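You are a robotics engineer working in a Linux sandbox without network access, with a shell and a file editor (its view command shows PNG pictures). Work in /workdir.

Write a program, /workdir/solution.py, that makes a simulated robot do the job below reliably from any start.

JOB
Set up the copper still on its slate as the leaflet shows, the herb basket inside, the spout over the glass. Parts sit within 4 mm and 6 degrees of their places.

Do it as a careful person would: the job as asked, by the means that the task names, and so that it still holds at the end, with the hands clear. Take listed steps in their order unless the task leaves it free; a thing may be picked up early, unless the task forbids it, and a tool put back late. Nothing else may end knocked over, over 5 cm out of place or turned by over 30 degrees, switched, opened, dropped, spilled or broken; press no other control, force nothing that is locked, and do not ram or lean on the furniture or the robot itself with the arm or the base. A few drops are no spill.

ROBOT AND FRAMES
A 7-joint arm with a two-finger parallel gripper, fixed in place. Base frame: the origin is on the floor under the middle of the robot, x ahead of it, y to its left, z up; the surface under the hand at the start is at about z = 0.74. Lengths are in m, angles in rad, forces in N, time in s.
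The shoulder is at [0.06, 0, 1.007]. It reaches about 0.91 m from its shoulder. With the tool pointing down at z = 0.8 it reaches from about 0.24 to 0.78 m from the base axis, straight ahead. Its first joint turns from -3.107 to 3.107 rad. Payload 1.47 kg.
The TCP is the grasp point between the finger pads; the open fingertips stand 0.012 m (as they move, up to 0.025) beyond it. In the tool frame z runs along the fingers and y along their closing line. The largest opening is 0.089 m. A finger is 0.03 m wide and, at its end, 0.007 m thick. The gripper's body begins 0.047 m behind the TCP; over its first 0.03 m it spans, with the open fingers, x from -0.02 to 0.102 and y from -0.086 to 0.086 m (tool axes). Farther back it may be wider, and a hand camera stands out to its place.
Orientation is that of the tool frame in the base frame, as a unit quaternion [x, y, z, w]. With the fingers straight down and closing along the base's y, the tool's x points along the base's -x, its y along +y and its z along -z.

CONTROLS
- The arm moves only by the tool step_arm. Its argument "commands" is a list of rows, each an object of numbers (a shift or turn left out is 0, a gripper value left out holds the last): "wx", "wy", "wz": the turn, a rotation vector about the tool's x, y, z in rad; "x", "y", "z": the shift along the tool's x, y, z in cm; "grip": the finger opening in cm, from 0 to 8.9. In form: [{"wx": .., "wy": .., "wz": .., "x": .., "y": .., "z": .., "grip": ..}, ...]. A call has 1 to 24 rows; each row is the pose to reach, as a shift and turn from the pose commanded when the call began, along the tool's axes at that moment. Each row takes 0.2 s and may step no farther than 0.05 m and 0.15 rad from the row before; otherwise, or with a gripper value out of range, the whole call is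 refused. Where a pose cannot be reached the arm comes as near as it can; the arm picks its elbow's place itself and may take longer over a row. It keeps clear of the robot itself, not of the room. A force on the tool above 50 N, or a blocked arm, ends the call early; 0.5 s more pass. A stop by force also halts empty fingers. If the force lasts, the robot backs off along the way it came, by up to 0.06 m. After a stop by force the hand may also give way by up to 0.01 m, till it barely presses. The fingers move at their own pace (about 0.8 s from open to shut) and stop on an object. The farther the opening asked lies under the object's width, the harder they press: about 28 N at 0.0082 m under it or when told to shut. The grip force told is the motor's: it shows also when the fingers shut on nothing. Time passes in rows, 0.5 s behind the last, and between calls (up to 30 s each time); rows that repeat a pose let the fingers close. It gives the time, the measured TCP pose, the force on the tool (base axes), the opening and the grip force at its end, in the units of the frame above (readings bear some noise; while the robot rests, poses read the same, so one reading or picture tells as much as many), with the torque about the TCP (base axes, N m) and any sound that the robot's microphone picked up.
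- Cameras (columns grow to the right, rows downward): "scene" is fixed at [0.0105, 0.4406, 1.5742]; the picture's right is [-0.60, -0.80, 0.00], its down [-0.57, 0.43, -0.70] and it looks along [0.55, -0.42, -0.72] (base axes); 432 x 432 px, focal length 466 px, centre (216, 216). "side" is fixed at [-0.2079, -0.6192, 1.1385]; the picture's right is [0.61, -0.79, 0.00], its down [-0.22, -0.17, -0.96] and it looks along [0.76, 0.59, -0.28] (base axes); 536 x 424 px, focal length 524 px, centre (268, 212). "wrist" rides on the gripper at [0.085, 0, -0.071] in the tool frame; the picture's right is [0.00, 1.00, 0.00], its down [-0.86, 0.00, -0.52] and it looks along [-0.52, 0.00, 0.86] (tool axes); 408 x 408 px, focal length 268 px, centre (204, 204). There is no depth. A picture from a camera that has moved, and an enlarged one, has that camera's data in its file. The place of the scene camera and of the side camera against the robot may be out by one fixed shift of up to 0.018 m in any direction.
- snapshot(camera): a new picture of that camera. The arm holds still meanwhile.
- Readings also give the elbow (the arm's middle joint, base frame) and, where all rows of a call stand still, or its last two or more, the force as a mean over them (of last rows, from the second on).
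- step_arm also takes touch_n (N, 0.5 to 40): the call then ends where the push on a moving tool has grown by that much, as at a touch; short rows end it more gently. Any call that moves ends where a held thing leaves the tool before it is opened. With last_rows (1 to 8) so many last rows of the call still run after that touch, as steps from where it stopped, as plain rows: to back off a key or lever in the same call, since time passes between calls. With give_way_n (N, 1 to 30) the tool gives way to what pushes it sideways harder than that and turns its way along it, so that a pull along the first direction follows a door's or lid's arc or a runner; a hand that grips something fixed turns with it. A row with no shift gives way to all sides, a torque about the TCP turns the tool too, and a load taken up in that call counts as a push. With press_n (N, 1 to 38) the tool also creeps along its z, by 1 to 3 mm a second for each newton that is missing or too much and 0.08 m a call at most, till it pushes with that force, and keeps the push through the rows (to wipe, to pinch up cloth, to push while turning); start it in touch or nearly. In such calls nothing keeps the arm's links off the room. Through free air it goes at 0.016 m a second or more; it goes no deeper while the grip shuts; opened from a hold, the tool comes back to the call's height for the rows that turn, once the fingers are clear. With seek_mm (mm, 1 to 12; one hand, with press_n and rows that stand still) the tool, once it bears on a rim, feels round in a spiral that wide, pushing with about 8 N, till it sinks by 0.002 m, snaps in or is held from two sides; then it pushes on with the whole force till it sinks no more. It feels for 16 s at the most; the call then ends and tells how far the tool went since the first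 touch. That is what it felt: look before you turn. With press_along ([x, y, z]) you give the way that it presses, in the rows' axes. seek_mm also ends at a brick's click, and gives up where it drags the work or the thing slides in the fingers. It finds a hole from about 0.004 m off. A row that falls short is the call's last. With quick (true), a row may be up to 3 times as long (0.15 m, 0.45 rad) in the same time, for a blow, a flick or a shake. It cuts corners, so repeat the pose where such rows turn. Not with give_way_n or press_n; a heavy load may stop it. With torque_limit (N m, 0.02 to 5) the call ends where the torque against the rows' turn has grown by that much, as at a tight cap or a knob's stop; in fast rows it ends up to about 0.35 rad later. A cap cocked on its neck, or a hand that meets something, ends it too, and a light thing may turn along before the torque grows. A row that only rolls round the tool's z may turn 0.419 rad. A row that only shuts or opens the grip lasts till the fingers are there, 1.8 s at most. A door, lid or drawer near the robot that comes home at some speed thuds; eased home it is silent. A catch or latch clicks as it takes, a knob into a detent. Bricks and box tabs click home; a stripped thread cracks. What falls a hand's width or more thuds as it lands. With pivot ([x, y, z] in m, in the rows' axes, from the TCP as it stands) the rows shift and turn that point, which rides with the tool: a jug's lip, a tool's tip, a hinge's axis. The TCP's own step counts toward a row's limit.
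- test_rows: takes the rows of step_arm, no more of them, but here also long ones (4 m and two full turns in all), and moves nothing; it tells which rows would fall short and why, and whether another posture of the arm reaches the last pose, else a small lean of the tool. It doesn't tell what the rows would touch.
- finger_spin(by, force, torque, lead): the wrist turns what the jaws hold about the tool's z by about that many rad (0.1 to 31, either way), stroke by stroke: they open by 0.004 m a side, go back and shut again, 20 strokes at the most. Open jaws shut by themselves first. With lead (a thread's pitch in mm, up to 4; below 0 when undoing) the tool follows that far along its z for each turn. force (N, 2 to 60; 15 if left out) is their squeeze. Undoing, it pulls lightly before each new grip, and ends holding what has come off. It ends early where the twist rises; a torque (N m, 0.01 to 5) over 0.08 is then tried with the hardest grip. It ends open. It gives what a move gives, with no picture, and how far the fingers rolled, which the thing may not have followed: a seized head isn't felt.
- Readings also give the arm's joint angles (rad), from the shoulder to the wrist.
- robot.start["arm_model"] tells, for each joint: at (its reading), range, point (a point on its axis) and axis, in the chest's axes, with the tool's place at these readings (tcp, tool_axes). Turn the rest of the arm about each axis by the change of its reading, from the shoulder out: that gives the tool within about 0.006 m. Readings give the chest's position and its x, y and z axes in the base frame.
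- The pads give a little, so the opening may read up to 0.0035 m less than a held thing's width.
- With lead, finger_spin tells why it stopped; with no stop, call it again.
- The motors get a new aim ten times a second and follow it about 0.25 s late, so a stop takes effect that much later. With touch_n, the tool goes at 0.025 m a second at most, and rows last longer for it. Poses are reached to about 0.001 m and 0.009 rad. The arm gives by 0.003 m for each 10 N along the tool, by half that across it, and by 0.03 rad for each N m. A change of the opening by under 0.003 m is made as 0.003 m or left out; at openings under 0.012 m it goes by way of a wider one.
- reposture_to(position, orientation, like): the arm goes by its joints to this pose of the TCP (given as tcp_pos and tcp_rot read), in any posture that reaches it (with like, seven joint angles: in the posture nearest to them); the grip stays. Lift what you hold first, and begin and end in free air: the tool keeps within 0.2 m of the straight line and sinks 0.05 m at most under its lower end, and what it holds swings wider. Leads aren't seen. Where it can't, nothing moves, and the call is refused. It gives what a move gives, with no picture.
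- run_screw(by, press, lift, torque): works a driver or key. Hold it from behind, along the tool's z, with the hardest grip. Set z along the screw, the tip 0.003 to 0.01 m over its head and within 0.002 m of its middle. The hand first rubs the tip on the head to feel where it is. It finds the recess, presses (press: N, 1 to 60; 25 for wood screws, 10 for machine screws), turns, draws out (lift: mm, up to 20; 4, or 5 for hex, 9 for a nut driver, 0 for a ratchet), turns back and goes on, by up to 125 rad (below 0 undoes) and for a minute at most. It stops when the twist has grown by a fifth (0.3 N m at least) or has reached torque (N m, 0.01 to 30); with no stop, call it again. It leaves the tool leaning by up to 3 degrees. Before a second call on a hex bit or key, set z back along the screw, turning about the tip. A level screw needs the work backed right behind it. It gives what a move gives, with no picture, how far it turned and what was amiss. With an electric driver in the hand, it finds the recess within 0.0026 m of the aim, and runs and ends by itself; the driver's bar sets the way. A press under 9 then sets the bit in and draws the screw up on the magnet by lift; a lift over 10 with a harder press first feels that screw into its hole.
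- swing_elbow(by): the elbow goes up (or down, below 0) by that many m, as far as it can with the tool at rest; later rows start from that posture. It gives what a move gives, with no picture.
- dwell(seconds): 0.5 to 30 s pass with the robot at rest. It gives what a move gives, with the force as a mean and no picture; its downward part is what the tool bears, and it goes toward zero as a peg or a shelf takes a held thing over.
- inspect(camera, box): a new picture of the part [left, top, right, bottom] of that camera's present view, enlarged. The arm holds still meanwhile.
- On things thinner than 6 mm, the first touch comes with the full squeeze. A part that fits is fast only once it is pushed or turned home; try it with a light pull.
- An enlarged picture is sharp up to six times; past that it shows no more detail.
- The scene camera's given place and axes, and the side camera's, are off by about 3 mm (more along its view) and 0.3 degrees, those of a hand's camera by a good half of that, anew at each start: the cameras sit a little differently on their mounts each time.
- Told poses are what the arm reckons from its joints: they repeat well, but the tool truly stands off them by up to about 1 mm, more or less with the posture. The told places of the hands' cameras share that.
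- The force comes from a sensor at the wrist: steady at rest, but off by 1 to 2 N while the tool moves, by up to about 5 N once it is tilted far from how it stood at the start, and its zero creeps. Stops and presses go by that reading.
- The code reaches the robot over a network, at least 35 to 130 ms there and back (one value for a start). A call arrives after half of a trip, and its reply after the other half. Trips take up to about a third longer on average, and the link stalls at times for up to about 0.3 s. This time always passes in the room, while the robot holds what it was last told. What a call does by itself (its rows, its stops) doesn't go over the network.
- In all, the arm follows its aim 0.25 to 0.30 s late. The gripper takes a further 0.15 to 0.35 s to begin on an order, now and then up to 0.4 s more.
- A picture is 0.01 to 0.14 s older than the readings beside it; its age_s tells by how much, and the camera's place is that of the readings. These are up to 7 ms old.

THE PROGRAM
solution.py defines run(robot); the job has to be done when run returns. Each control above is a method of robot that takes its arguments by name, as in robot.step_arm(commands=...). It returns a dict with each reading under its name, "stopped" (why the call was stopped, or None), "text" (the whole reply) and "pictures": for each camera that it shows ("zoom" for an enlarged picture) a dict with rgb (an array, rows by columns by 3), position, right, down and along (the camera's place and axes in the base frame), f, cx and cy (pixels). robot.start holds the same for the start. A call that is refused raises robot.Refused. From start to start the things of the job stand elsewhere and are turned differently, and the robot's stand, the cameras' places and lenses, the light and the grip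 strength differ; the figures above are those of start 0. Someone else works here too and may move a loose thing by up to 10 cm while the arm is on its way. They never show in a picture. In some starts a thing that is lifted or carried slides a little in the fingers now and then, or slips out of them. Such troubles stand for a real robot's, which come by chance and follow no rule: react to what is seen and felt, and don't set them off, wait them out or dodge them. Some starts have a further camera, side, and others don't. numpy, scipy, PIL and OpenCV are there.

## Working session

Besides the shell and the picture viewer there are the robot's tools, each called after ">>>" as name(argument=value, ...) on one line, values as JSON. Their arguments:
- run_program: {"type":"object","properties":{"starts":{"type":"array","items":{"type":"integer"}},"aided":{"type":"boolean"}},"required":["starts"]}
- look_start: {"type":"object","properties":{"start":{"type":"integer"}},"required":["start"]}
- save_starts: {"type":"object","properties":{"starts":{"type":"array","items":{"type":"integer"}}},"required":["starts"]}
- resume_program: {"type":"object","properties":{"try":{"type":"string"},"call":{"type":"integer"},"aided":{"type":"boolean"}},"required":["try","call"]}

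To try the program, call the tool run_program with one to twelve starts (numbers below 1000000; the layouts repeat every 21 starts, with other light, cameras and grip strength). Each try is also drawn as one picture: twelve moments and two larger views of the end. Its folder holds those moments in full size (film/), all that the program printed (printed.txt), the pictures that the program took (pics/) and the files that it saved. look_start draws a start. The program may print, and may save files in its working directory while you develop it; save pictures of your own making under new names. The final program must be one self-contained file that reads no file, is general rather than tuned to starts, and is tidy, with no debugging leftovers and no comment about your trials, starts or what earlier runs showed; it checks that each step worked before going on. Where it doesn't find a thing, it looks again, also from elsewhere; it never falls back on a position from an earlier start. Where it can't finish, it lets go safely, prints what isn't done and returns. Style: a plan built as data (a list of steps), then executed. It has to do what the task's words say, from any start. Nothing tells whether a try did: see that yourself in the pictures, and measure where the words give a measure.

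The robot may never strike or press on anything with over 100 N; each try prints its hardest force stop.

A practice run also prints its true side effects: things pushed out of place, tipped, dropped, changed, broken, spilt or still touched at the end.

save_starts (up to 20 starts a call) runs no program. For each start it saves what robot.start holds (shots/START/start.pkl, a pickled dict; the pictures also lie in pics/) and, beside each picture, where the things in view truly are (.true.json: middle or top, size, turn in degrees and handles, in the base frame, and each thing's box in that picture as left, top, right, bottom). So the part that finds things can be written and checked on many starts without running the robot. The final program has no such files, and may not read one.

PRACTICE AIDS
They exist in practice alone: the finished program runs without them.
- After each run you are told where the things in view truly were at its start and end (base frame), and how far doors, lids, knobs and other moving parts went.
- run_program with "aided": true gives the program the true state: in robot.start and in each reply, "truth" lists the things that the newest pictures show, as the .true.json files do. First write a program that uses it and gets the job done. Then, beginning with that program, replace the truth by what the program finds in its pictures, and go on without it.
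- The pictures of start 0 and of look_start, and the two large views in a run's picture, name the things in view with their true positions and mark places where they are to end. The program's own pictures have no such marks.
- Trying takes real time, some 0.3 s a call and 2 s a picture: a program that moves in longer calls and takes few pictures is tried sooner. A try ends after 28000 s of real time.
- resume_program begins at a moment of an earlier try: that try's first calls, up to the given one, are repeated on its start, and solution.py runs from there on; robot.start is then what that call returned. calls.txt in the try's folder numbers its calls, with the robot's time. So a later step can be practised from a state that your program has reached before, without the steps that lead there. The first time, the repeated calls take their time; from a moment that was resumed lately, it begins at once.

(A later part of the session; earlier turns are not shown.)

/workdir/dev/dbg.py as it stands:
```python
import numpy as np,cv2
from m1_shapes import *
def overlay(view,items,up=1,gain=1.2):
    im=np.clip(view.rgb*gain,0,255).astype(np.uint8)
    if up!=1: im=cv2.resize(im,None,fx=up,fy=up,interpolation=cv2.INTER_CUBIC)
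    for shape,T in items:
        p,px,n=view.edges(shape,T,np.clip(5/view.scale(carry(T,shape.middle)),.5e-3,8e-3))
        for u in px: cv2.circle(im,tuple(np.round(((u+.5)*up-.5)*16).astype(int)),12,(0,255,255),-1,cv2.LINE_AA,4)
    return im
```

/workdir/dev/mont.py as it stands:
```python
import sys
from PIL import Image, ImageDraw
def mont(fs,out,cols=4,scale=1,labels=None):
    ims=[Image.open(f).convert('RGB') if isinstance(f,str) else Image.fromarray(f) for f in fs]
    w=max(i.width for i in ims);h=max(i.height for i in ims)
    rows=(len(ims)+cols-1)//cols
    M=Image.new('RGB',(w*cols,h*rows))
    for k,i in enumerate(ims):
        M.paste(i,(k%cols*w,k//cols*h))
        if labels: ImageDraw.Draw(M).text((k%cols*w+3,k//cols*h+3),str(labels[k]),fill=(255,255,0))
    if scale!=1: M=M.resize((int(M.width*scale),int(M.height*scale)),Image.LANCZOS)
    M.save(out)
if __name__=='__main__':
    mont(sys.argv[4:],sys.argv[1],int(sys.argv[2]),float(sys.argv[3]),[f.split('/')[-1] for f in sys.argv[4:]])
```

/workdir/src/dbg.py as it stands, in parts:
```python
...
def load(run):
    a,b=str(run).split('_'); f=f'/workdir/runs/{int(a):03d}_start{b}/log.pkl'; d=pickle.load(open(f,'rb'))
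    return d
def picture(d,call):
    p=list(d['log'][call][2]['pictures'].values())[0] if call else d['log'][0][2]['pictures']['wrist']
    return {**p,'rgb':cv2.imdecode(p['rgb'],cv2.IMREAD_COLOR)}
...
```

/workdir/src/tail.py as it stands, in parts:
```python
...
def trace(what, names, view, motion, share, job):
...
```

```bash
cd /workdir; for s in 2 4 5 6 7; do echo "== $s"; grep -B4 -A2 -E "MISHAP" runs/011_start$s/trace.txt | grep -v '^--' | cut -c1-290 | awk '!seen[$0]++' | head -42; done
```

```text
== 2
179 measure   basket       0.79 d [0.33 0.26 0.  ] r [0. 0. 0.] err [0.91 0.6  0.  ] yaw 0.0 tilt 0.0/0
180 gripped   basket       12.00 station [52.53  0.53  0.81  7.57  0.06  0.1 ]
183 load      basket       0.76 d [-0.9   0.12  0.23] r [ 0.09 -0.76 -0.  ] err [-0.24  0.05  0.48] yaw 0.0 tilt 0.8/0
   STOP 184 step_arm stopped in row 4: the held thing left the tool; the commanded pose is now the measured one
184 MISHAP    basket       0.00 stopped in row 4: the held thing left the tool; the commanded pose is now the measured one tcp [381.3 420.2 909.7] w 0.0 {'name': 'herb basket', 'centre': [0.441, 0.429, 0.763], 'size': [0.048, 0.048, 0.055], 'yaw': -77.0, 'tilt': 84, 'foot_top_z': [0.727, 0
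201 find      basket       0.22 all [0.01 0.21 0.22 0.05 0.13 0.08] err [  29.62 -556.48   33.04] yaw -0.0 tilt 84/84 off [128, 493, 558, 291, 428, 348]
201 MISHAP    basket       0.00 there is no way to take the basket tcp [ 398.2  123.6 1101.1] w 88.8 {'name': 'herb basket', 'centre': [0.441, 0.429, 0.763], 'size': [0.048, 0.048, 0.055], 'yaw': -77.0, 'tilt': 84, 'foot_top_z': [0.727, 0.799]}
218 find      basket       0.23 all [0.07 0.22 0.23 0.12 0.18 0.2 ] err [ 223.15 -226.45   33.04] yaw -0.0 tilt 84/84 off [566, 343, 295, 950, 348, 319]
218 MISHAP    basket       0.00 there is no way to take the basket tcp [ 601.9   95.2 1100.4] w 88.8 {'name': 'herb basket', 'centre': [0.441, 0.429, 0.763], 'size': [0.048, 0.048, 0.055], 'yaw': -77.0, 'tilt': 84, 'foot_top_z': [0.727, 0.799]}
235 find      basket       0.23 all [0.14 0.16 0.18 0.14 0.23 0.15] err [ 192.1  -734.7    33.04] yaw 0.0 tilt 84/84 off [293, 55, 25, 263, 767, 25]
235 MISHAP    basket       0.00 there is no way to take the basket tcp [ 600.4  -95.9 1099.9] w 88.8 {'name': 'herb basket', 'centre': [0.441, 0.429, 0.763], 'size': [0.048, 0.048, 0.055], 'yaw': -77.0, 'tilt': 84, 'foot_top_z': [0.727, 0.799]}
252 find      basket       0.25 all [0.07 0.22 0.2  0.14 0.22 0.25] err [ 251.84 -265.02   33.04] yaw -0.0 tilt 84/84 off [762, 307, 300, 300, 1004, 386]
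252 MISHAP    basket       0.00 there is no way to take the basket tcp [ 398.  -123.2 1101. ] w 88.8 {'name': 'herb basket', 'centre': [0.441, 0.429, 0.763], 'size': [0.048, 0.048, 0.055], 'yaw': -77.0, 'tilt': 84, 'foot_top_z': [0.727, 0.799]}
269 find      basket       0.20 all [0.14 0.16 0.16 0.13 0.15 0.2 ] err [ 167.65 -636.04   33.04] yaw -0.0 tilt 84/84 off [382, 314, 18, 238, 277, 665]
269 MISHAP    basket       0.00 there is no way to take the basket tcp [ 398.7  123.4 1099. ] w 88.8 {'name': 'herb basket', 'centre': [0.441, 0.429, 0.763], 'size': [0.048, 0.048, 0.055], 'yaw': -77.0, 'tilt': 84, 'foot_top_z': [0.727, 0.799]}
286 find      basket       0.25 all [0.13 0.25 0.21 0.17 0.21 0.11] err [ 192.71 -273.21   33.04] yaw 0.0 tilt 84/84 off [662, 349, 284, 938, 293, 956]
Traceback (most recent call last):
== 4
149 measure   boiler       0.70 d [0.05 0.08 0.  ] r [ 0.  0. -0.] err [ 0.75 -0.32  0.  ] yaw 0.0 tilt 0.0/0
150 gripped   boiler       49.70 station [29.57  0.68  0.83  0.45  0.25  0.05]
153 load      boiler       0.72 d [0.21 0.7  0.41] r [-0.09  0.31 -0.06] err [ 0.85 -0.34 -0.31] yaw -0.0 tilt 0.3/0
   STOP 154 step_arm stopped in row 6: the held thing left the tool; the commanded pose is now the measured one
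154 MISHAP    boiler       0.00 stopped in row 6: the held thing left the tool; the commanded pose is now the measured one tcp [641.6 299.  930.1] w 38.0 {'name': 'copper boiler', 'centre': [0.673, 0.372, 0.79], 'size': [0.094, 0.094, 0.078], 'yaw': -72.0, 'tilt': 39, 'foot_top_z': [0.718,
171 find      boiler       0.39 all [0.02 0.39 0.2  0.19 0.11 0.11] err [ 0.32 -0.15  0.  ] yaw -0.0 tilt 0/0 off [118, 0, 12, 1, 24, 24]
175 measure   boiler       0.69 d [-0.26  0.14  0.  ] r [ 0.  0. -0.] err [ 0.06 -0.01  0.  ] yaw -0.0 tilt 0.0/0
231 measure   basket       0.84 d [ 0.14 -0.59  0.  ] r [0. 0. 0.] err [-0.11 -0.96  0.  ] yaw 0.0 tilt 0.0/0
235 measure   dome         0.70 d [ 0.03 -0.75  0.  ] r [0. 0. 0.] err [-0.39 -0.17  0.  ] yaw -0.0 tilt 0.0/0
242 measure   dome         0.63 d [-0.11 -0.29  0.  ] r [0. 0. 0.] err [-0.5  -0.46  0.  ] yaw -0.0 tilt 0.0/0
243 gripped   dome         18.90 station [-26.44   0.46   0.82  -3.69   0.24   0.42]
246 MISHAP    dome         0.00 the dome slipped out tcp [ 471.7 -204.5  846. ] w 7.6 {'name': 'onion dome', 'centre': [0.466, -0.213, 0.776], 'size': [0.072, 0.072, 0.072], 'yaw': 134.0, 'tilt': 0, 'foot_top_z': [0.74, 0.812]}
263 find      dome         0.47 all [0.15 0.47 0.2  0.22 0.21 0.21] err [-0.58 -0.12  0.  ] yaw 0.0 tilt 0/0 off [25, 0, 13, 12, 13, 13]
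267 measure   dome         0.70 d [ 0.02 -1.    0.  ] r [0. 0. 0.] err [-0.56 -1.12  0.  ] yaw -0.0 tilt 0.0/0
274 measure   dome         0.67 d [ 0.21 -0.05  0.  ] r [0. 0. 0.] err [-0.35 -1.18  0.  ] yaw -0.0 tilt 0.0/0
275 gripped   dome         18.90 station [-27.79   0.46   0.82  -2.12  -0.03   0.11]
278 load      dome         0.78 d [-0.33  0.58  0.53] r [-0.02 -0.01 -0.14] err [-0.66 -0.42 -0.23] yaw -0.0 tilt 0.0/0
   STOP 279 step_arm stopped in row 4: the held thing left the tool; the commanded pose is now the measured one
279 MISHAP    dome         0.00 stopped in row 4: the held thing left the tool; the commanded pose is now the measured one tcp [ 464.4 -213.7  925.1] w 6.4 {'name': 'onion dome', 'centre': [0.483, -0.196, 0.776], 'size': [0.072, 0.072, 0.072], 'yaw': 135.0, 'tilt': 0, 'foot_top_z': [0.74, 
296 find      dome         0.48 all [-0.    0.48  0.24  0.24  0.25  0.25] err [-0.24  0.88  0.  ] yaw -0.0 tilt 0/0 off [104, 0, 12, 13, 14, 14]
300 measure   dome         0.73 d [-0.16 -1.2   0.  ] r [0. 0. 0.] err [-0.4  -0.32  0.  ] yaw -0.0 tilt 0.0/0
307 measure   dome         0.14 d [-0.24  2.6   0.  ] r [0. 0. 0.] err [ 56.36 -48.72   0.  ] yaw 0.0 tilt 0.0/0
307 MISHAP    dome         0.00 the dome is not between the fingers tcp [ 482.  -197.   822.1] w 31.3 {'name': 'onion dome', 'centre': [0.426, -0.145, 0.776], 'size': [0.072, 0.072, 0.072], 'yaw': 135.0, 'tilt': 0, 'foot_top_z': [0.74, 0.812]}
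324 find      dome         0.42 all [0.   0.42 0.23 0.23 0.21 0.23] err [0.51 0.88 0.  ] yaw 0.0 tilt 0/0 off [82, 1, 12, 15, 13, 14]
328 measure   dome         0.68 d [-0.43 -1.25  0.  ] r [0. 0. 0.] err [ 0.07 -0.37  0.  ] yaw 0.0 tilt 0.0/0
== 5
264 measure   pot          0.76 d [-0.27  0.44  0.  ] r [0.   0.   0.33] err [-0.19 -0.2   0.  ] yaw -0.9 tilt 0.0/0
268 measure   pipe         0.84 d [ 0.21 -0.98  0.  ] r [ 0.    0.   -0.07] err [-0.46 -1.54  0.  ] yaw -0.1 tilt 0.0/0
275 measure   pipe         0.81 d [-0.17  0.23  0.  ] r [0.   0.   0.08] err [-0.62 -1.31  0.  ] yaw 0.0 tilt 0.0/0
276 gripped   pipe         10.10 station [-10.07   0.62   0.85 -78.95  -0.16  -0.32]
279 MISHAP    pipe         0.00 the pipe slipped out tcp [ 668.5 -108.1  872. ] w 0.0 {'name': 'swan neck pipe', 'centre': [0.669, -0.11, 0.803], 'size': [0.137, 0.017, 0.093], 'yaw': -88.0, 'tilt': 0, 'foot_top_z': [0.756, 0.849]}
296 find      pipe         0.19 all [0.1  0.19 0.01 0.08 0.03 0.01] err [  0.28   1.93 -16.  ] yaw -0.1 tilt 0/0 off [25, 16, 426, 25, 448, 417]
300 measure   pipe         0.65 d [-0.99  5.58  0.  ] r [ 0.    0.   -0.45] err [ -0.71   7.51 -16.  ] yaw -0.5 tilt 0.0/0
== 6
 45 find      burner       0.38 all [0.38 0.02 0.01] err [-0.79 -0.2   0.  ] yaw -0.0 tilt 0/0 off [0, 1026, 1037]
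 45 find      glass        0.33 all [0.33 0.04 0.03] err [-0.87  0.61  0.  ] yaw 0.0 tilt 0/0 off [1, 95, 598]
 45 find      thermometer  0.43 all [0.43 0.43 0.43 0.43 0.11] err [ 0.16 -0.44  0.  ] yaw -166.8 tilt 0/0 off [0, 0, 0, 0, 288]
 49 measure   burner       0.02 d [-4.73 -8.91  0.  ] r [ 0.  0. -0.] err [57.48 30.89  0.  ] yaw -0.0 tilt 0.0/0
 49 MISHAP    burner       0.00 the burner is not where it was tcp [434.  311.5 846.7] w 52.1 {'name': 'spirit burner', 'centre': [0.373, 0.272, 0.759], 'size': [0.04, 0.04, 0.037], 'yaw': -22.0, 'tilt': 0, 'foot_top_z': [0.74, 0.777]}
 66 find      burner       0.31 all [0.   0.3  0.31 0.3  0.3  0.28] err [-1.08  5.81 27.81] yaw 0.0 tilt 136/0 off [76, 6, 8, 7, 9, 8]
 66 MISHAP    burner       0.00 there is no way to take the burner tcp [ 397.4  123.4 1101.4] w 88.8 {'name': 'spirit burner', 'centre': [0.373, 0.272, 0.759], 'size': [0.04, 0.04, 0.037], 'yaw': -22.0, 'tilt': 0, 'foot_top_z': [0.74, 0.777]}
 83 find      burner       0.33 all [0.32 0.3  0.33 0.31 0.3  0.27] err [ 0.65  4.86 27.81] yaw -0.0 tilt 136/0 off [8, 5, 8, 8, 6, 6]
 83 MISHAP    burner       0.00 there is no way to take the burner tcp [ 536.5  275.1 1100.1] w 88.8 {'name': 'spirit burner', 'centre': [0.373, 0.272, 0.759], 'size': [0.04, 0.04, 0.037], 'yaw': -22.0, 'tilt': 0, 'foot_top_z': [0.74, 0.777]}
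100 find      burner       0.40 all [0.33 0.33 0.29 0.29 0.4  0.27] err [-0.61 -1.03  0.  ] yaw 0.0 tilt 0/0 off [8, 8, 6, 7, 1, 8]
104 measure   burner       0.76 d [0.4  0.53 0.  ] r [ 0.  0. -0.] err [-0.21 -0.5   0.  ] yaw -0.0 tilt 0.0/0
== 7
 45 find      burner       0.37 all [0.37 0.03 0.03] err [-0.88  0.1   0.  ] yaw 0.0 tilt 0/0 off [0, 912, 883]
 45 find      glass        0.32 all [0.32 0.03 0.02] err [-0.3  -0.51  0.  ] yaw 0.0 tilt 0/0 off [0, 156, 301]
 45 find      thermometer  0.43 all [0.43 0.42 0.43 0.43 0.42] err [-0.49  0.83  0.  ] yaw -151.1 tilt 0/0 off [0, 0, 0, 0, 0]
 49 measure   burner       0.10 d [9.21 4.7  0.  ] r [0. 0. 0.] err [ 84.33 -33.2    0.  ] yaw 0.0 tilt 0.0/0
 49 MISHAP    burner       0.00 the burner is not where it was tcp [740.4 203.1 846.6] w 52.1 {'name': 'spirit burner', 'centre': [0.666, 0.24, 0.759], 'size': [0.04, 0.04, 0.037], 'yaw': -139.0, 'tilt': 0, 'foot_top_z': [0.74, 0.777]}
Traceback (most recent call last):
  File "solution.py", line 1397, in do
```

```bash
cd /workdir/src; cat > t_txt.py <<'E'
from dbg import *
d=load(sys.argv[1])
for c in map(int,sys.argv[2:]):
    n,kw,r=d['log'][c]; print(c,n,len(kw.get('commands',[])),'t',r['time'],'tcp',r['tcp_pos'],'w',r['width'],'gf',r['gripper_force'],'F',r['wrist_force'],r.get('stopped'),[ (k,r[k]) for k in r if k not in ('time','tcp_pos','width','gripper_force','wrist_force','stopped','text','pictures','truth','tcp_rot','joint angles','elbow','chest position','chest axes','moment')])
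E
python t_txt.py 11_2 180 181 182 183 184 185 186; python t_txt.py 11_4 150 151 152 154 155 156 243 244 245 246 275 276 277 279 280;  python t_txt.py 11_5 276 277 278 279; python t_txt.py 11_7 49 50 51 52 53; tail -25 ../runs/011_start7/trace.txt | head -20; python - <<'E'
from dbg import *
ims=[]
for r,cs in (('11_2',(186,192,195,198,201)),('11_4',(156,246,281)),('11_5',(279,))):
    d=load(r)
    for c in cs:
        try: ims.append(picture(d,c)['rgb'])
        except Exception as e: print(r,c,e)
mont(ims,'../pics/m.png',3)
E
```

```text
180 step_arm 1 t 280.6 tcp [0.3818, 0.4199, 0.8057] w 0.012 gf 20.9 F [-0.5, -0.3, -0.1] None [('mean force', [-0.51, -0.16, -0.06]), ("joints allow a turn about the tool's z of", [3.142, -3.665])]
181 step_arm 4 t 282.1 tcp [0.3819, 0.4202, 0.8308] w 0.012 gf 21.3 F [-0.6, 0.2, -0.1] None [("joints allow a turn about the tool's z of", [3.142, -3.665])]
182 dwell 0 t 283.1 tcp [0.3818, 0.4203, 0.8304] w 0.012 gf 21.3 F [-0.6, 0.2, -0.1] None [('mean force', [-0.61, 0.2, -0.14])]
150 step_arm 1 t 250.0 tcp [0.6538, 0.3369, 0.8306] w 0.0497 gf 24.3 F [0.0, 0.5, -0.1] None [('mean force', [0.12, 0.21, -0.2]), ("joints allow a turn about the tool's z of", [3.142, -3.316])]
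151 step_arm 4 t 251.5 tcp [0.6545, 0.3372, 0.8562] w 0.0497 gf 25.1 F [0.1, -0.7, -1.7] None [("joints allow a turn about the tool's z of", [3.142, -3.316])]
152 dwell 0 t 252.6 tcp [0.6547, 0.3369, 0.8557] w 0.0497 gf 24.4 F [0.3, -0.1, -1.7] None [('mean force', [0.23, 0.03, -1.65])]
154 step_arm 16 t 254.7 tcp [0.6416, 0.299, 0.9301] w 0.038 gf 0.1 F [0.0, -0.3, 0.0] stopped in row 6: the held thing left the tool; the commanded pose is now the measured one [("joints allow a turn about the tool's z of", [3.142, -3.491]), ('heard', 'thud'), ('stopped in row 6', 'the held thing left the tool; the commanded pose is now the measured one')]
155 dwell 0 t 255.8 tcp [0.6417, 0.2991, 0.9302] w 0.038 gf 0.1 F [0.3, -0.1, 0.0] None [('mean force', [0.31, -0.13, 0.03])]
276 step_arm 1 t 414.4 tcp [0.6679, -0.108, 0.8468] w 0.0101 gf 27.7 F [0.1, 0.0, -0.2] None [('mean force', [0.08, 0.0, -0.17]), ("joints allow a turn about the tool's z of", [2.094, -4.887])]
277 step_arm 4 t 415.8 tcp [0.6682, -0.1079, 0.8716] w 0.0101 gf 0.1 F [-0.5, 0.0, -0.6] None [("joints allow a turn about the tool's z of", [1.745, -4.887])]
278 dwell 0 t 416.8 tcp [0.6685, -0.1081, 0.872] w 0.0 gf 22.8 F [-0.2, -0.1, -0.1] None [('mean force', [-0.25, 0.07, -0.11])]
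    return self.place(step, self.pick(step))
                            ~~~~~~~~~^^^^^^
  File "solution.py", line 1304, in pick
    raise Mishap(f'the {name} is not where it was')
<run_path>.Mishap: the burner is not where it was

During handling of the above exception, another exception occurred:

Traceback (most recent call last):
  File "solution.py", line 1466, in run
    try: _run(_Rec(robot))
         ~~~~^^^^^^^^^^^^^
  File "solution.py", line 1413, in run
    job.do(step)
    ~~~~~~^^^^^^
  File "solution.py", line 1404, in do
    self.release(step.part)
    ~~~~~~~~~~~~^^^^^^^^^^^
  File "solution.py", line 1365, in release
    self.arm.move(line(self.arm.tool, backed(self.arm.tool, HOVER), 10 * MM))Traceback (most recent call last):
  File "/workdir/src/t_txt.py", line 4, in <module>
    n,kw,r=d['log'][c]; print(c,n,len(kw.get('commands',[])),'t',r['time'],'tcp',r['tcp_pos'],'w',r['width'],'gf',r['gripper_force'],'F',r['wrist_force'],r.get('stopped'),[ (k,r[k]) for k in r if k not in ('time','tcp_pos','width','gripper_force','wrist_force','stopped','text','pictures','truth','tcp_rot','joint angles','elbow','chest position','chest axes','moment')])
                                                                 ~^^^^^^^^
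KeyError: 'time'
Traceback (most recent call last):
  File "/workdir/src/t_txt.py", line 4, in <module>
    n,kw,r=d['log'][c]; print(c,n,len(kw.get('commands',[])),'t',r['time'],'tcp',r['tcp_pos'],'w',r['width'],'gf',r['gripper_force'],'F',r['wrist_force'],r.get('stopped'),[ (k,r[k]) for k in r if k not in ('time','tcp_pos','width','gripper_force','wrist_force','stopped','text','pictures','truth','tcp_rot','joint angles','elbow','chest position','chest axes','moment')])
                                                                 ~^^^^^^^^
KeyError: 'time'
Traceback (most recent call last):
  File "/workdir/src/t_txt.py", line 4, in <module>
    n,kw,r=d['log'][c]; print(c,n,len(kw.get('commands',[])),'t',r['time'],'tcp',r['tcp_pos'],'w',r['width'],'gf',r['gripper_force'],'F',r['wrist_force'],r.get('stopped'),[ (k,r[k]) for k in r if k not in ('time','tcp_pos','width','gripper_force','wrist_force','stopped','text','pictures','truth','tcp_rot','joint angles','elbow','chest position','chest axes','moment')])
                                                                 ~^^^^^^^^
KeyError: 'time'
Traceback (most recent call last):
  File "/workdir/src/t_txt.py", line 4, in <module>
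    n,kw,r=d['log'][c]; print(c,n,len(kw.get('commands',[])),'t',r['time'],'tcp',r['tcp_pos'],'w',r['width'],'gf',r['gripper_force'],'F',r['wrist_force'],r.get('stopped'),[ (k,r[k]) for k in r if k not in ('time','tcp_pos','width','gripper_force','wrist_force','stopped','text','pictures','truth','tcp_rot','joint angles','elbow','chest position','chest axes','moment')])
                                                                 ~^^^^^^^^
KeyError: 'time'
```

View /workdir/pics/m.png

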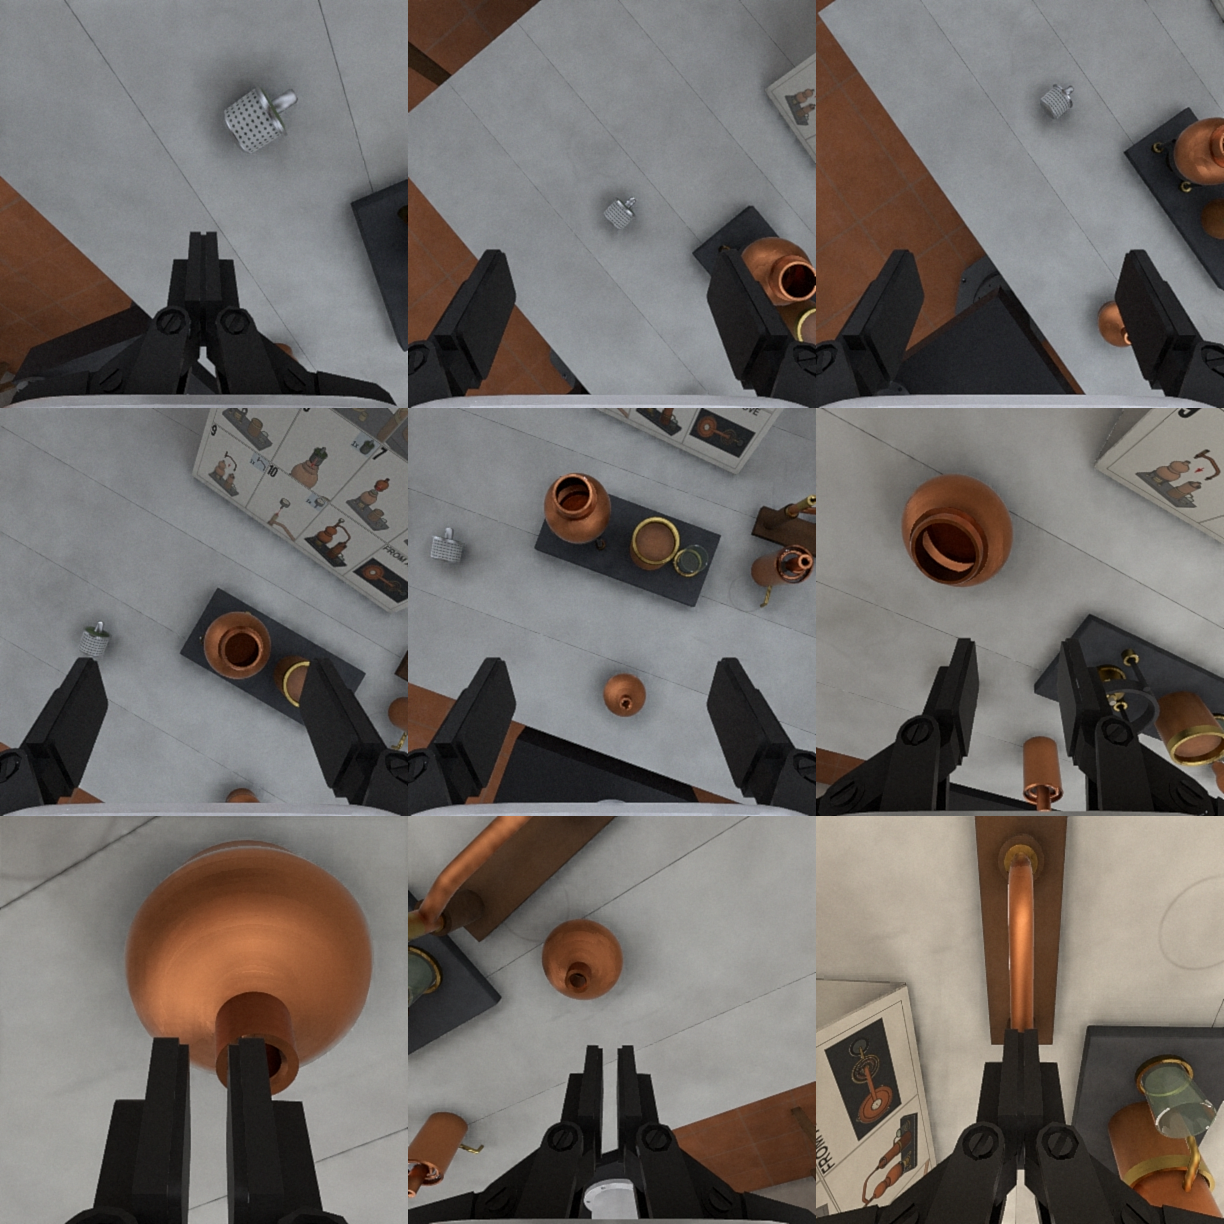

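```bash
cd /workdir; cat > src/t_stat.py <<'E'
import sys,glob,re,collections,numpy as np
sh=collections.defaultdict(list)
for r in sys.argv[1:]:
  for f in sorted(glob.glob(f'/workdir/runs/{int(r):03d}_*/trace.txt')):
    for l in open(f):
        p=l.split()
        if len(p)<4 or p[1] not in('load','measure','lowered','find'): continue
        sh[p[1],p[2]].append(float(p[3]))
        if p[1]=='load':
            v=[np.array(x.split(),float) for x in re.findall(r'\[([^\]]*)\]',l)]
            if np.linalg.norm(v[0])>1.8 or np.linalg.norm(v[1])>1.5: print(f.split('/')[-2],l[:150].rstrip())
        if p[1]=='lowered' and abs(float(p[3]))>1.5: print(f.split('/')[-2],l[:150].rstrip())
for k in sorted(sh): print('%-8s %-12s'%k,len(sh[k]),np.round(np.sort(sh[k])[:4],2),'med %.2f max %.2f'%(np.median(sh[k]),max(sh[k])))
E
python src/t_stat.py 10 11
```

```text
010_start0 286 load      pipe         0.73 d [-6.77 -0.93  0.94] r [ 0.56 -2.96  0.18] err [ 0.67  6.85 -0.18] yaw 0.1 tilt 3.1/1
010_start0 293 lowered   pipe         11.68 stopped in row 9: the force on the tool changed by
010_start0 300 lowered   pipe         11.30 stopped in row 11: the force on the tool changed b
010_start0 303 load      pipe         0.72 d [ 5.81  0.61 -1.8 ] r [-0.39  1.23 -0.01] err [ 0.23 -0.93  0.45] yaw -0.2 tilt 1.6/2
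010_start2  60 load      burner       0.86 d [-1.31  0.02  1.71] r [-0.06  0.03 -0.01] err [ 0.01 -0.55 -0.91] yaw 0.0 tilt 0.1/0
010_start3 157 load      boiler       0.67 d [-1.86  0.27  2.44] r [-0.16 -0.33 -0.14] err [ 0.68 -0.45  0.53] yaw -0.0 tilt 0.2/0
011_start4 384 lowered   pot          5.12 stopped in row 12: the force on the tool changed b
011_start5 319 load      pipe         0.61 d [ 8.7  -0.92 18.89] r [ 0.56 10.56  0.17] err [  1.03  -4.46 -31.75] yaw -0.7 tilt 10.3/2
011_start5 323 lowered   pipe         -2.87
011_start8 285 load      pipe         0.69 d [-0.4  -0.46 -0.96] r [ 0.32 -1.48  0.05] err [0.82 0.25 1.6 ] yaw -0.1 tilt 1.3/0
find     basket       16 [0.2  0.22 0.23 0.23] med 0.32 max 0.36
find     boiler       11 [0.37 0.39 0.39 0.39] med 0.40 max 0.44
find     burner       13 [0.31 0.33 0.33 0.35] med 0.36 max 0.43
find     dome         13 [0.4  0.42 0.45 0.45] med 0.47 max 0.48
find     glass        10 [0.29 0.29 0.29 0.29] med 0.30 max 0.33
find     holder       10 [0.22 0.22 0.23 0.24] med 0.24 max 0.27
find     leaflet      10 [0.36 0.37 0.37 0.37] med 0.37 max 0.39
find     pipe         11 [0.19 0.3  0.33 0.33] med 0.34 max 0.37
find     pot          10 [0.32 0.33 0.34 0.35] med 0.35 max 0.41
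find     slate        10 [0.39 0.39 0.4  0.42] med 0.42 max 0.45
find     thermometer  10 [0.32 0.39 0.39 0.4 ] med 0.42 max 0.46
find     trivet       10 [0.42 0.43 0.43 0.43] med 0.46 max 0.48
load     basket       22 [0.66 0.72 0.75 0.75] med 0.79 max 0.83
load     boiler       25 [0.67 0.67 0.69 0.71] med 0.75 max 0.78
load     burner       27 [0.81 0.82 0.83 0.84] med 0.86 max 0.87
load     dome         22 [0.7  0.71 0.72 0.75] med 0.80 max 0.83
load     glass        25 [0.61 0.63 0.64 0.64] med 0.69 max 0.85
load     pipe         23 [0.49 0.49 0.61 0.66] med 0.72 max 0.85
load     pot          22 [0.72 0.73 0.74 0.75] med 0.79 max 0.84
load     thermometer  21 [0.77 0.78 0.78 0.78] med 0.84 max 0.87
load     trivet       24 [0.56 0.59 0.62 0.63] med 0.66 max 0.74
lowered  basket       7 [-0.48 -0.28 -0.24 -0.17] med -0.17 max 0.29
lowered  boiler       8 [-0.62 -0.59 -0.57 -0.46] med -0.44 max 0.06
lowered  burner       9 [-1.07 -0.43 -0.26  0.02] med 0.09 max 0.23
lowered  dome         7 [-0.64 -0.42 -0.33 -0.3 ] med -0.30 max 0.59
lowered  glass        8 [0.11 0.25 0.31 0.49] med 0.51 max 0.99
lowered  pipe         9 [-2.87 -0.59 -0.02  0.05] med 0.29 max 11.68
lowered  pot          8 [-0.32 -0.27 -0.25 -0.15] med -0.09 max 5.12
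lowered  thermometer  7 [-0.3  -0.21 -0.18 -0.17] med -0.17 max 0.17
lowered  trivet       8 [-0.69 -0.45 -0.42 -0.39] med -0.35 max 0.12
measure  basket       23 [0.72 0.74 0.75 0.76] med 0.80 max 0.90
measure  boiler       40 [0.   0.59 0.61 0.62] med 0.71 max 0.80
measure  burner       29 [0.02 0.1  0.49 0.72] med 0.82 max 0.88
measure  dome         36 [0.14 0.51 0.55 0.62] med 0.70 max 0.80
measure  glass        26 [0.59 0.62 0.63 0.64] med 0.69 max 0.84
measure  pipe         30 [0.59 0.65 0.69 0.69] med 0.80 max 0.88
measure  pot          30 [0.58 0.6  0.61 0.62] med 0.72 max 0.87
measure  slate        82 [0.48 0.48 0.5  0.52] med 0.76 max 0.91
measure  slate+       60 [0.34 0.65 0.67 0.67] med 0.79 max 0.90
measure  thermometer  24 [0.73 0.73 0.74 0.76] med 0.80 max 0.85
measure  trivet       32 [0.   0.58 0.59 0.6 ] med 0.70 max 0.81
```

```bash
cd /workdir; sed -n '/ pipe /p' runs/010_start0/trace.txt | cut -c1-150; echo; sed -n '/ pipe /p' runs/011_start5/trace.txt | cut -c1-150; echo; grep -A12 "gripped   pot" runs/011_start4/trace.txt | cut -c1-150; cd src; python dbg.py 10_0 286 289 303; cp ../pics/m.png ../pics/a.png; python dbg.py 11_5 308 311 319; python ../dev/mont.py ../pics/m.png 1 1 ../pics/a.png ../pics/m.png
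```

```text
 45 find      pipe         0.33 all [0.33 0.09 0.09 0.06 0.04 0.16] err [-1.42  0.03  0.  ] yaw 0.3 tilt 0/0 off [1, 900, 900, 874, 877, 16]
270 measure   pipe         0.83 d [ 0.9  -0.22  0.  ] r [0.   0.   0.01] err [-0.52 -0.19  0.  ] yaw 0.3 tilt 0.0/0
277 measure   pipe         0.81 d [-0.03 -0.3   0.  ] r [0.   0.   0.05] err [-0.55 -0.49  0.  ] yaw 0.3 tilt 0.0/0
278 gripped   pipe         10.10 station [-16.51   0.68   0.85 -70.41   0.     0.  ]
281 load      pipe         0.77 d [0.31 0.48 0.19] r [-0.6   0.41  0.07] err [-0.4  -0.73 -0.29] yaw 0.3 tilt 0.7/0
286 load      pipe         0.73 d [-6.77 -0.93  0.94] r [ 0.56 -2.96  0.18] err [ 0.67  6.85 -0.18] yaw 0.1 tilt 3.1/1
289 load      pipe         0.67 d [ 0.41 -1.25  0.38] r [0.71 0.74 0.37] err [ 0.99  3.95 -2.17] yaw 0.0 tilt 1.0/2
293 lowered   pipe         11.68 stopped in row 9: the force on the tool changed by
296 load      pipe         0.71 d [0.31 0.49 0.45] r [-0.23  0.83 -0.1 ] err [ 1.46  3.2  -1.61] yaw -0.7 tilt 1.0/2
300 lowered   pipe         11.30 stopped in row 11: the force on the tool changed b
303 load      pipe         0.72 d [ 5.81  0.61 -1.8 ] r [-0.39  1.23 -0.01] err [ 0.23 -0.93  0.45] yaw -0.2 tilt 1.6/2
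307 lowered   pipe         0.29 stopped in row 22: the force on the tool changed b
311 measure   pipe         0.79 d [ 0.23 -0.64  0.  ] r [0.   0.   0.06] err [ 0.02 -0.46  0.  ] yaw 0.1 tilt 0.0/0
338 measure   pipe         0.83 d [-0.  -0.1  0. ] r [0. 0. 0.] err [ 0.02 -0.33  0.  ] yaw 0.1 tilt 0.0/0

 45 find      pipe         0.33 all [0.33 0.03 0.02 0.03 0.02 0.03] err [-0.67 -0.56  0.  ] yaw 0.0 tilt 0/0 off [0, 848, 848, 833, 893, 898]
268 measure   pipe         0.84 d [ 0.21 -0.98  0.  ] r [ 0.    0.   -0.07] err [-0.46 -1.54  0.  ] yaw -0.1 tilt 0.0/0
275 measure   pipe         0.81 d [-0.17  0.23  0.  ] r [0.   0.   0.08] err [-0.62 -1.31  0.  ] yaw 0.0 tilt 0.0/0
276 gripped   pipe         10.10 station [-10.07   0.62   0.85 -78.95  -0.16  -0.32]
279 MISHAP    pipe         0.00 the pipe slipped out tcp [ 668.5 -108.1  872. ] w 0.0 {'name': 'swan neck pipe', 'centre': [0.669, -0.11, 0.803], 'siz
296 find      pipe         0.19 all [0.1  0.19 0.01 0.08 0.03 0.01] err [  0.28   1.93 -16.  ] yaw -0.1 tilt 0/0 off [25, 16, 426, 25, 448, 417]
300 measure   pipe         0.65 d [-0.99  5.58  0.  ] r [ 0.    0.   -0.45] err [ -0.71   7.51 -16.  ] yaw -0.5 tilt 0.0/0
307 measure   pipe         0.59 d [ 0.28 -3.71  0.  ] r [ 0.    0.   -0.15] err [ -0.42   3.8  -16.  ] yaw -0.7 tilt 0.0/0
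308 gripped   pipe         9.60 station [ -9.23   0.61   0.83 -79.31  -0.    -0.16]
311 load      pipe         0.49 d [ 0.45 -0.32  0.69] r [0.17 1.39 0.23] err [ -1.23   2.61 -16.49] yaw 0.1 tilt 1.4/2
316 load      pipe         0.49 d [ 0.37 -0.09 -0.38] r [ 0.09 -0.19  0.32] err [ -0.41   4.41 -12.97] yaw -0.5 tilt 0.4/2
319 load      pipe         0.61 d [ 8.7  -0.92 18.89] r [ 0.56 10.56  0.17] err [  1.03  -4.46 -31.75] yaw -0.7 tilt 10.3/2
323 lowered   pipe         -2.87 
327 measure   pipe         0.82 d [-0.11  0.46  0.  ] r [0.   0.   0.11] err [-0.25 -1.06  0.  ] yaw -0.2 tilt 0.0/0
351 measure   pipe         0.82 d [0.47 0.18 0.  ] r [ 0.  0. -0.] err [ 0.18 -0.94  0.  ] yaw -0.2 tilt 0.0/0

369 gripped   pot          55.20 station [  20.67    0.33    0.82 -146.67    0.15    0.05]
372 load      pot          0.80 d [-0.87  0.48  0.44] r [ 0.09 -0.22 -0.21] err [-0.13  0.72  0.05] yaw 0.4 tilt 0.2/0
375 measure   slate+       0.79 d [0.62 0.18 0.  ] r [ 0.    0.   -0.09] err [-0.11 -0.    0.  ] yaw -0.3 tilt 0.0/0
377 load      pot          0.76 d [ 0.12 -0.07  0.02] r [ 0.06  0.09 -0.16] err [-0.62  0.21 -0.56] yaw 0.9 tilt 0.1/0
380 load      pot          0.75 d [0.13 0.02 0.02] r [-0.01  0.12 -0.18] err [-0.45 -0.49 -0.48] yaw 1.1 tilt 0.2/0
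380 measure   slate        0.81 d [0.32 0.05 0.  ] r [ 0.    0.   -0.04] err [0.21 0.05 0.  ] yaw -0.3 tilt 0.0/0
384 lowered   pot          5.12 stopped in row 12: the force on the tool changed b
387 load      pot          0.74 d [-0.   -0.   -0.03] r [ 0.01 -0.04  0.08] err [-0.33  0.3  -0.05] yaw 0.5 tilt 0.2/0
387 measure   slate        0.79 d [-0.34 -0.09  0.  ] r [ 0.    0.   -0.06] err [-0.12 -0.04  0.  ] yaw -0.4 tilt 0.0/0
391 lowered   pot          -0.15 stopped in row 17: the force on the tool changed b
395 measure   pot          0.70 d [-0.23 -0.85  0.  ] r [ 0.    0.   -1.06] err [-0.94  0.11  0.  ] yaw -0.4 tilt 0.0/0
399 measure   pipe         0.80 d [0.48 0.84 0.  ] r [ 0.    0.   -1.28] err [-0.62  0.06  0.  ] yaw -0.0 tilt 0.0/0
406 measure   pipe         0.81 d [ 0.1  -0.38  0.  ] r [ 0.    0.   -0.01] err [-0.52 -0.32  0.  ] yaw -0.0 tilt 0.0/0Traceback (most recent call last):
  File "/workdir/src/dbg.py", line 25, in <module>
    if not ts: ims.append(picture(d,c)['rgb']); lab.append(str(c)); continue
                          ~~~~~~~^^^^^
  File "/workdir/src/dbg.py", line 8, in picture
    p=list(d['log'][call][2]['pictures'].values())[0] if call else d['log'][0][2]['pictures']['wrist']
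      ~~~~~~~~~~~~~~~~~~~~~~~~~~~~~~~~~~~~~~~~~~~~^^^
IndexError: list index out of range
```

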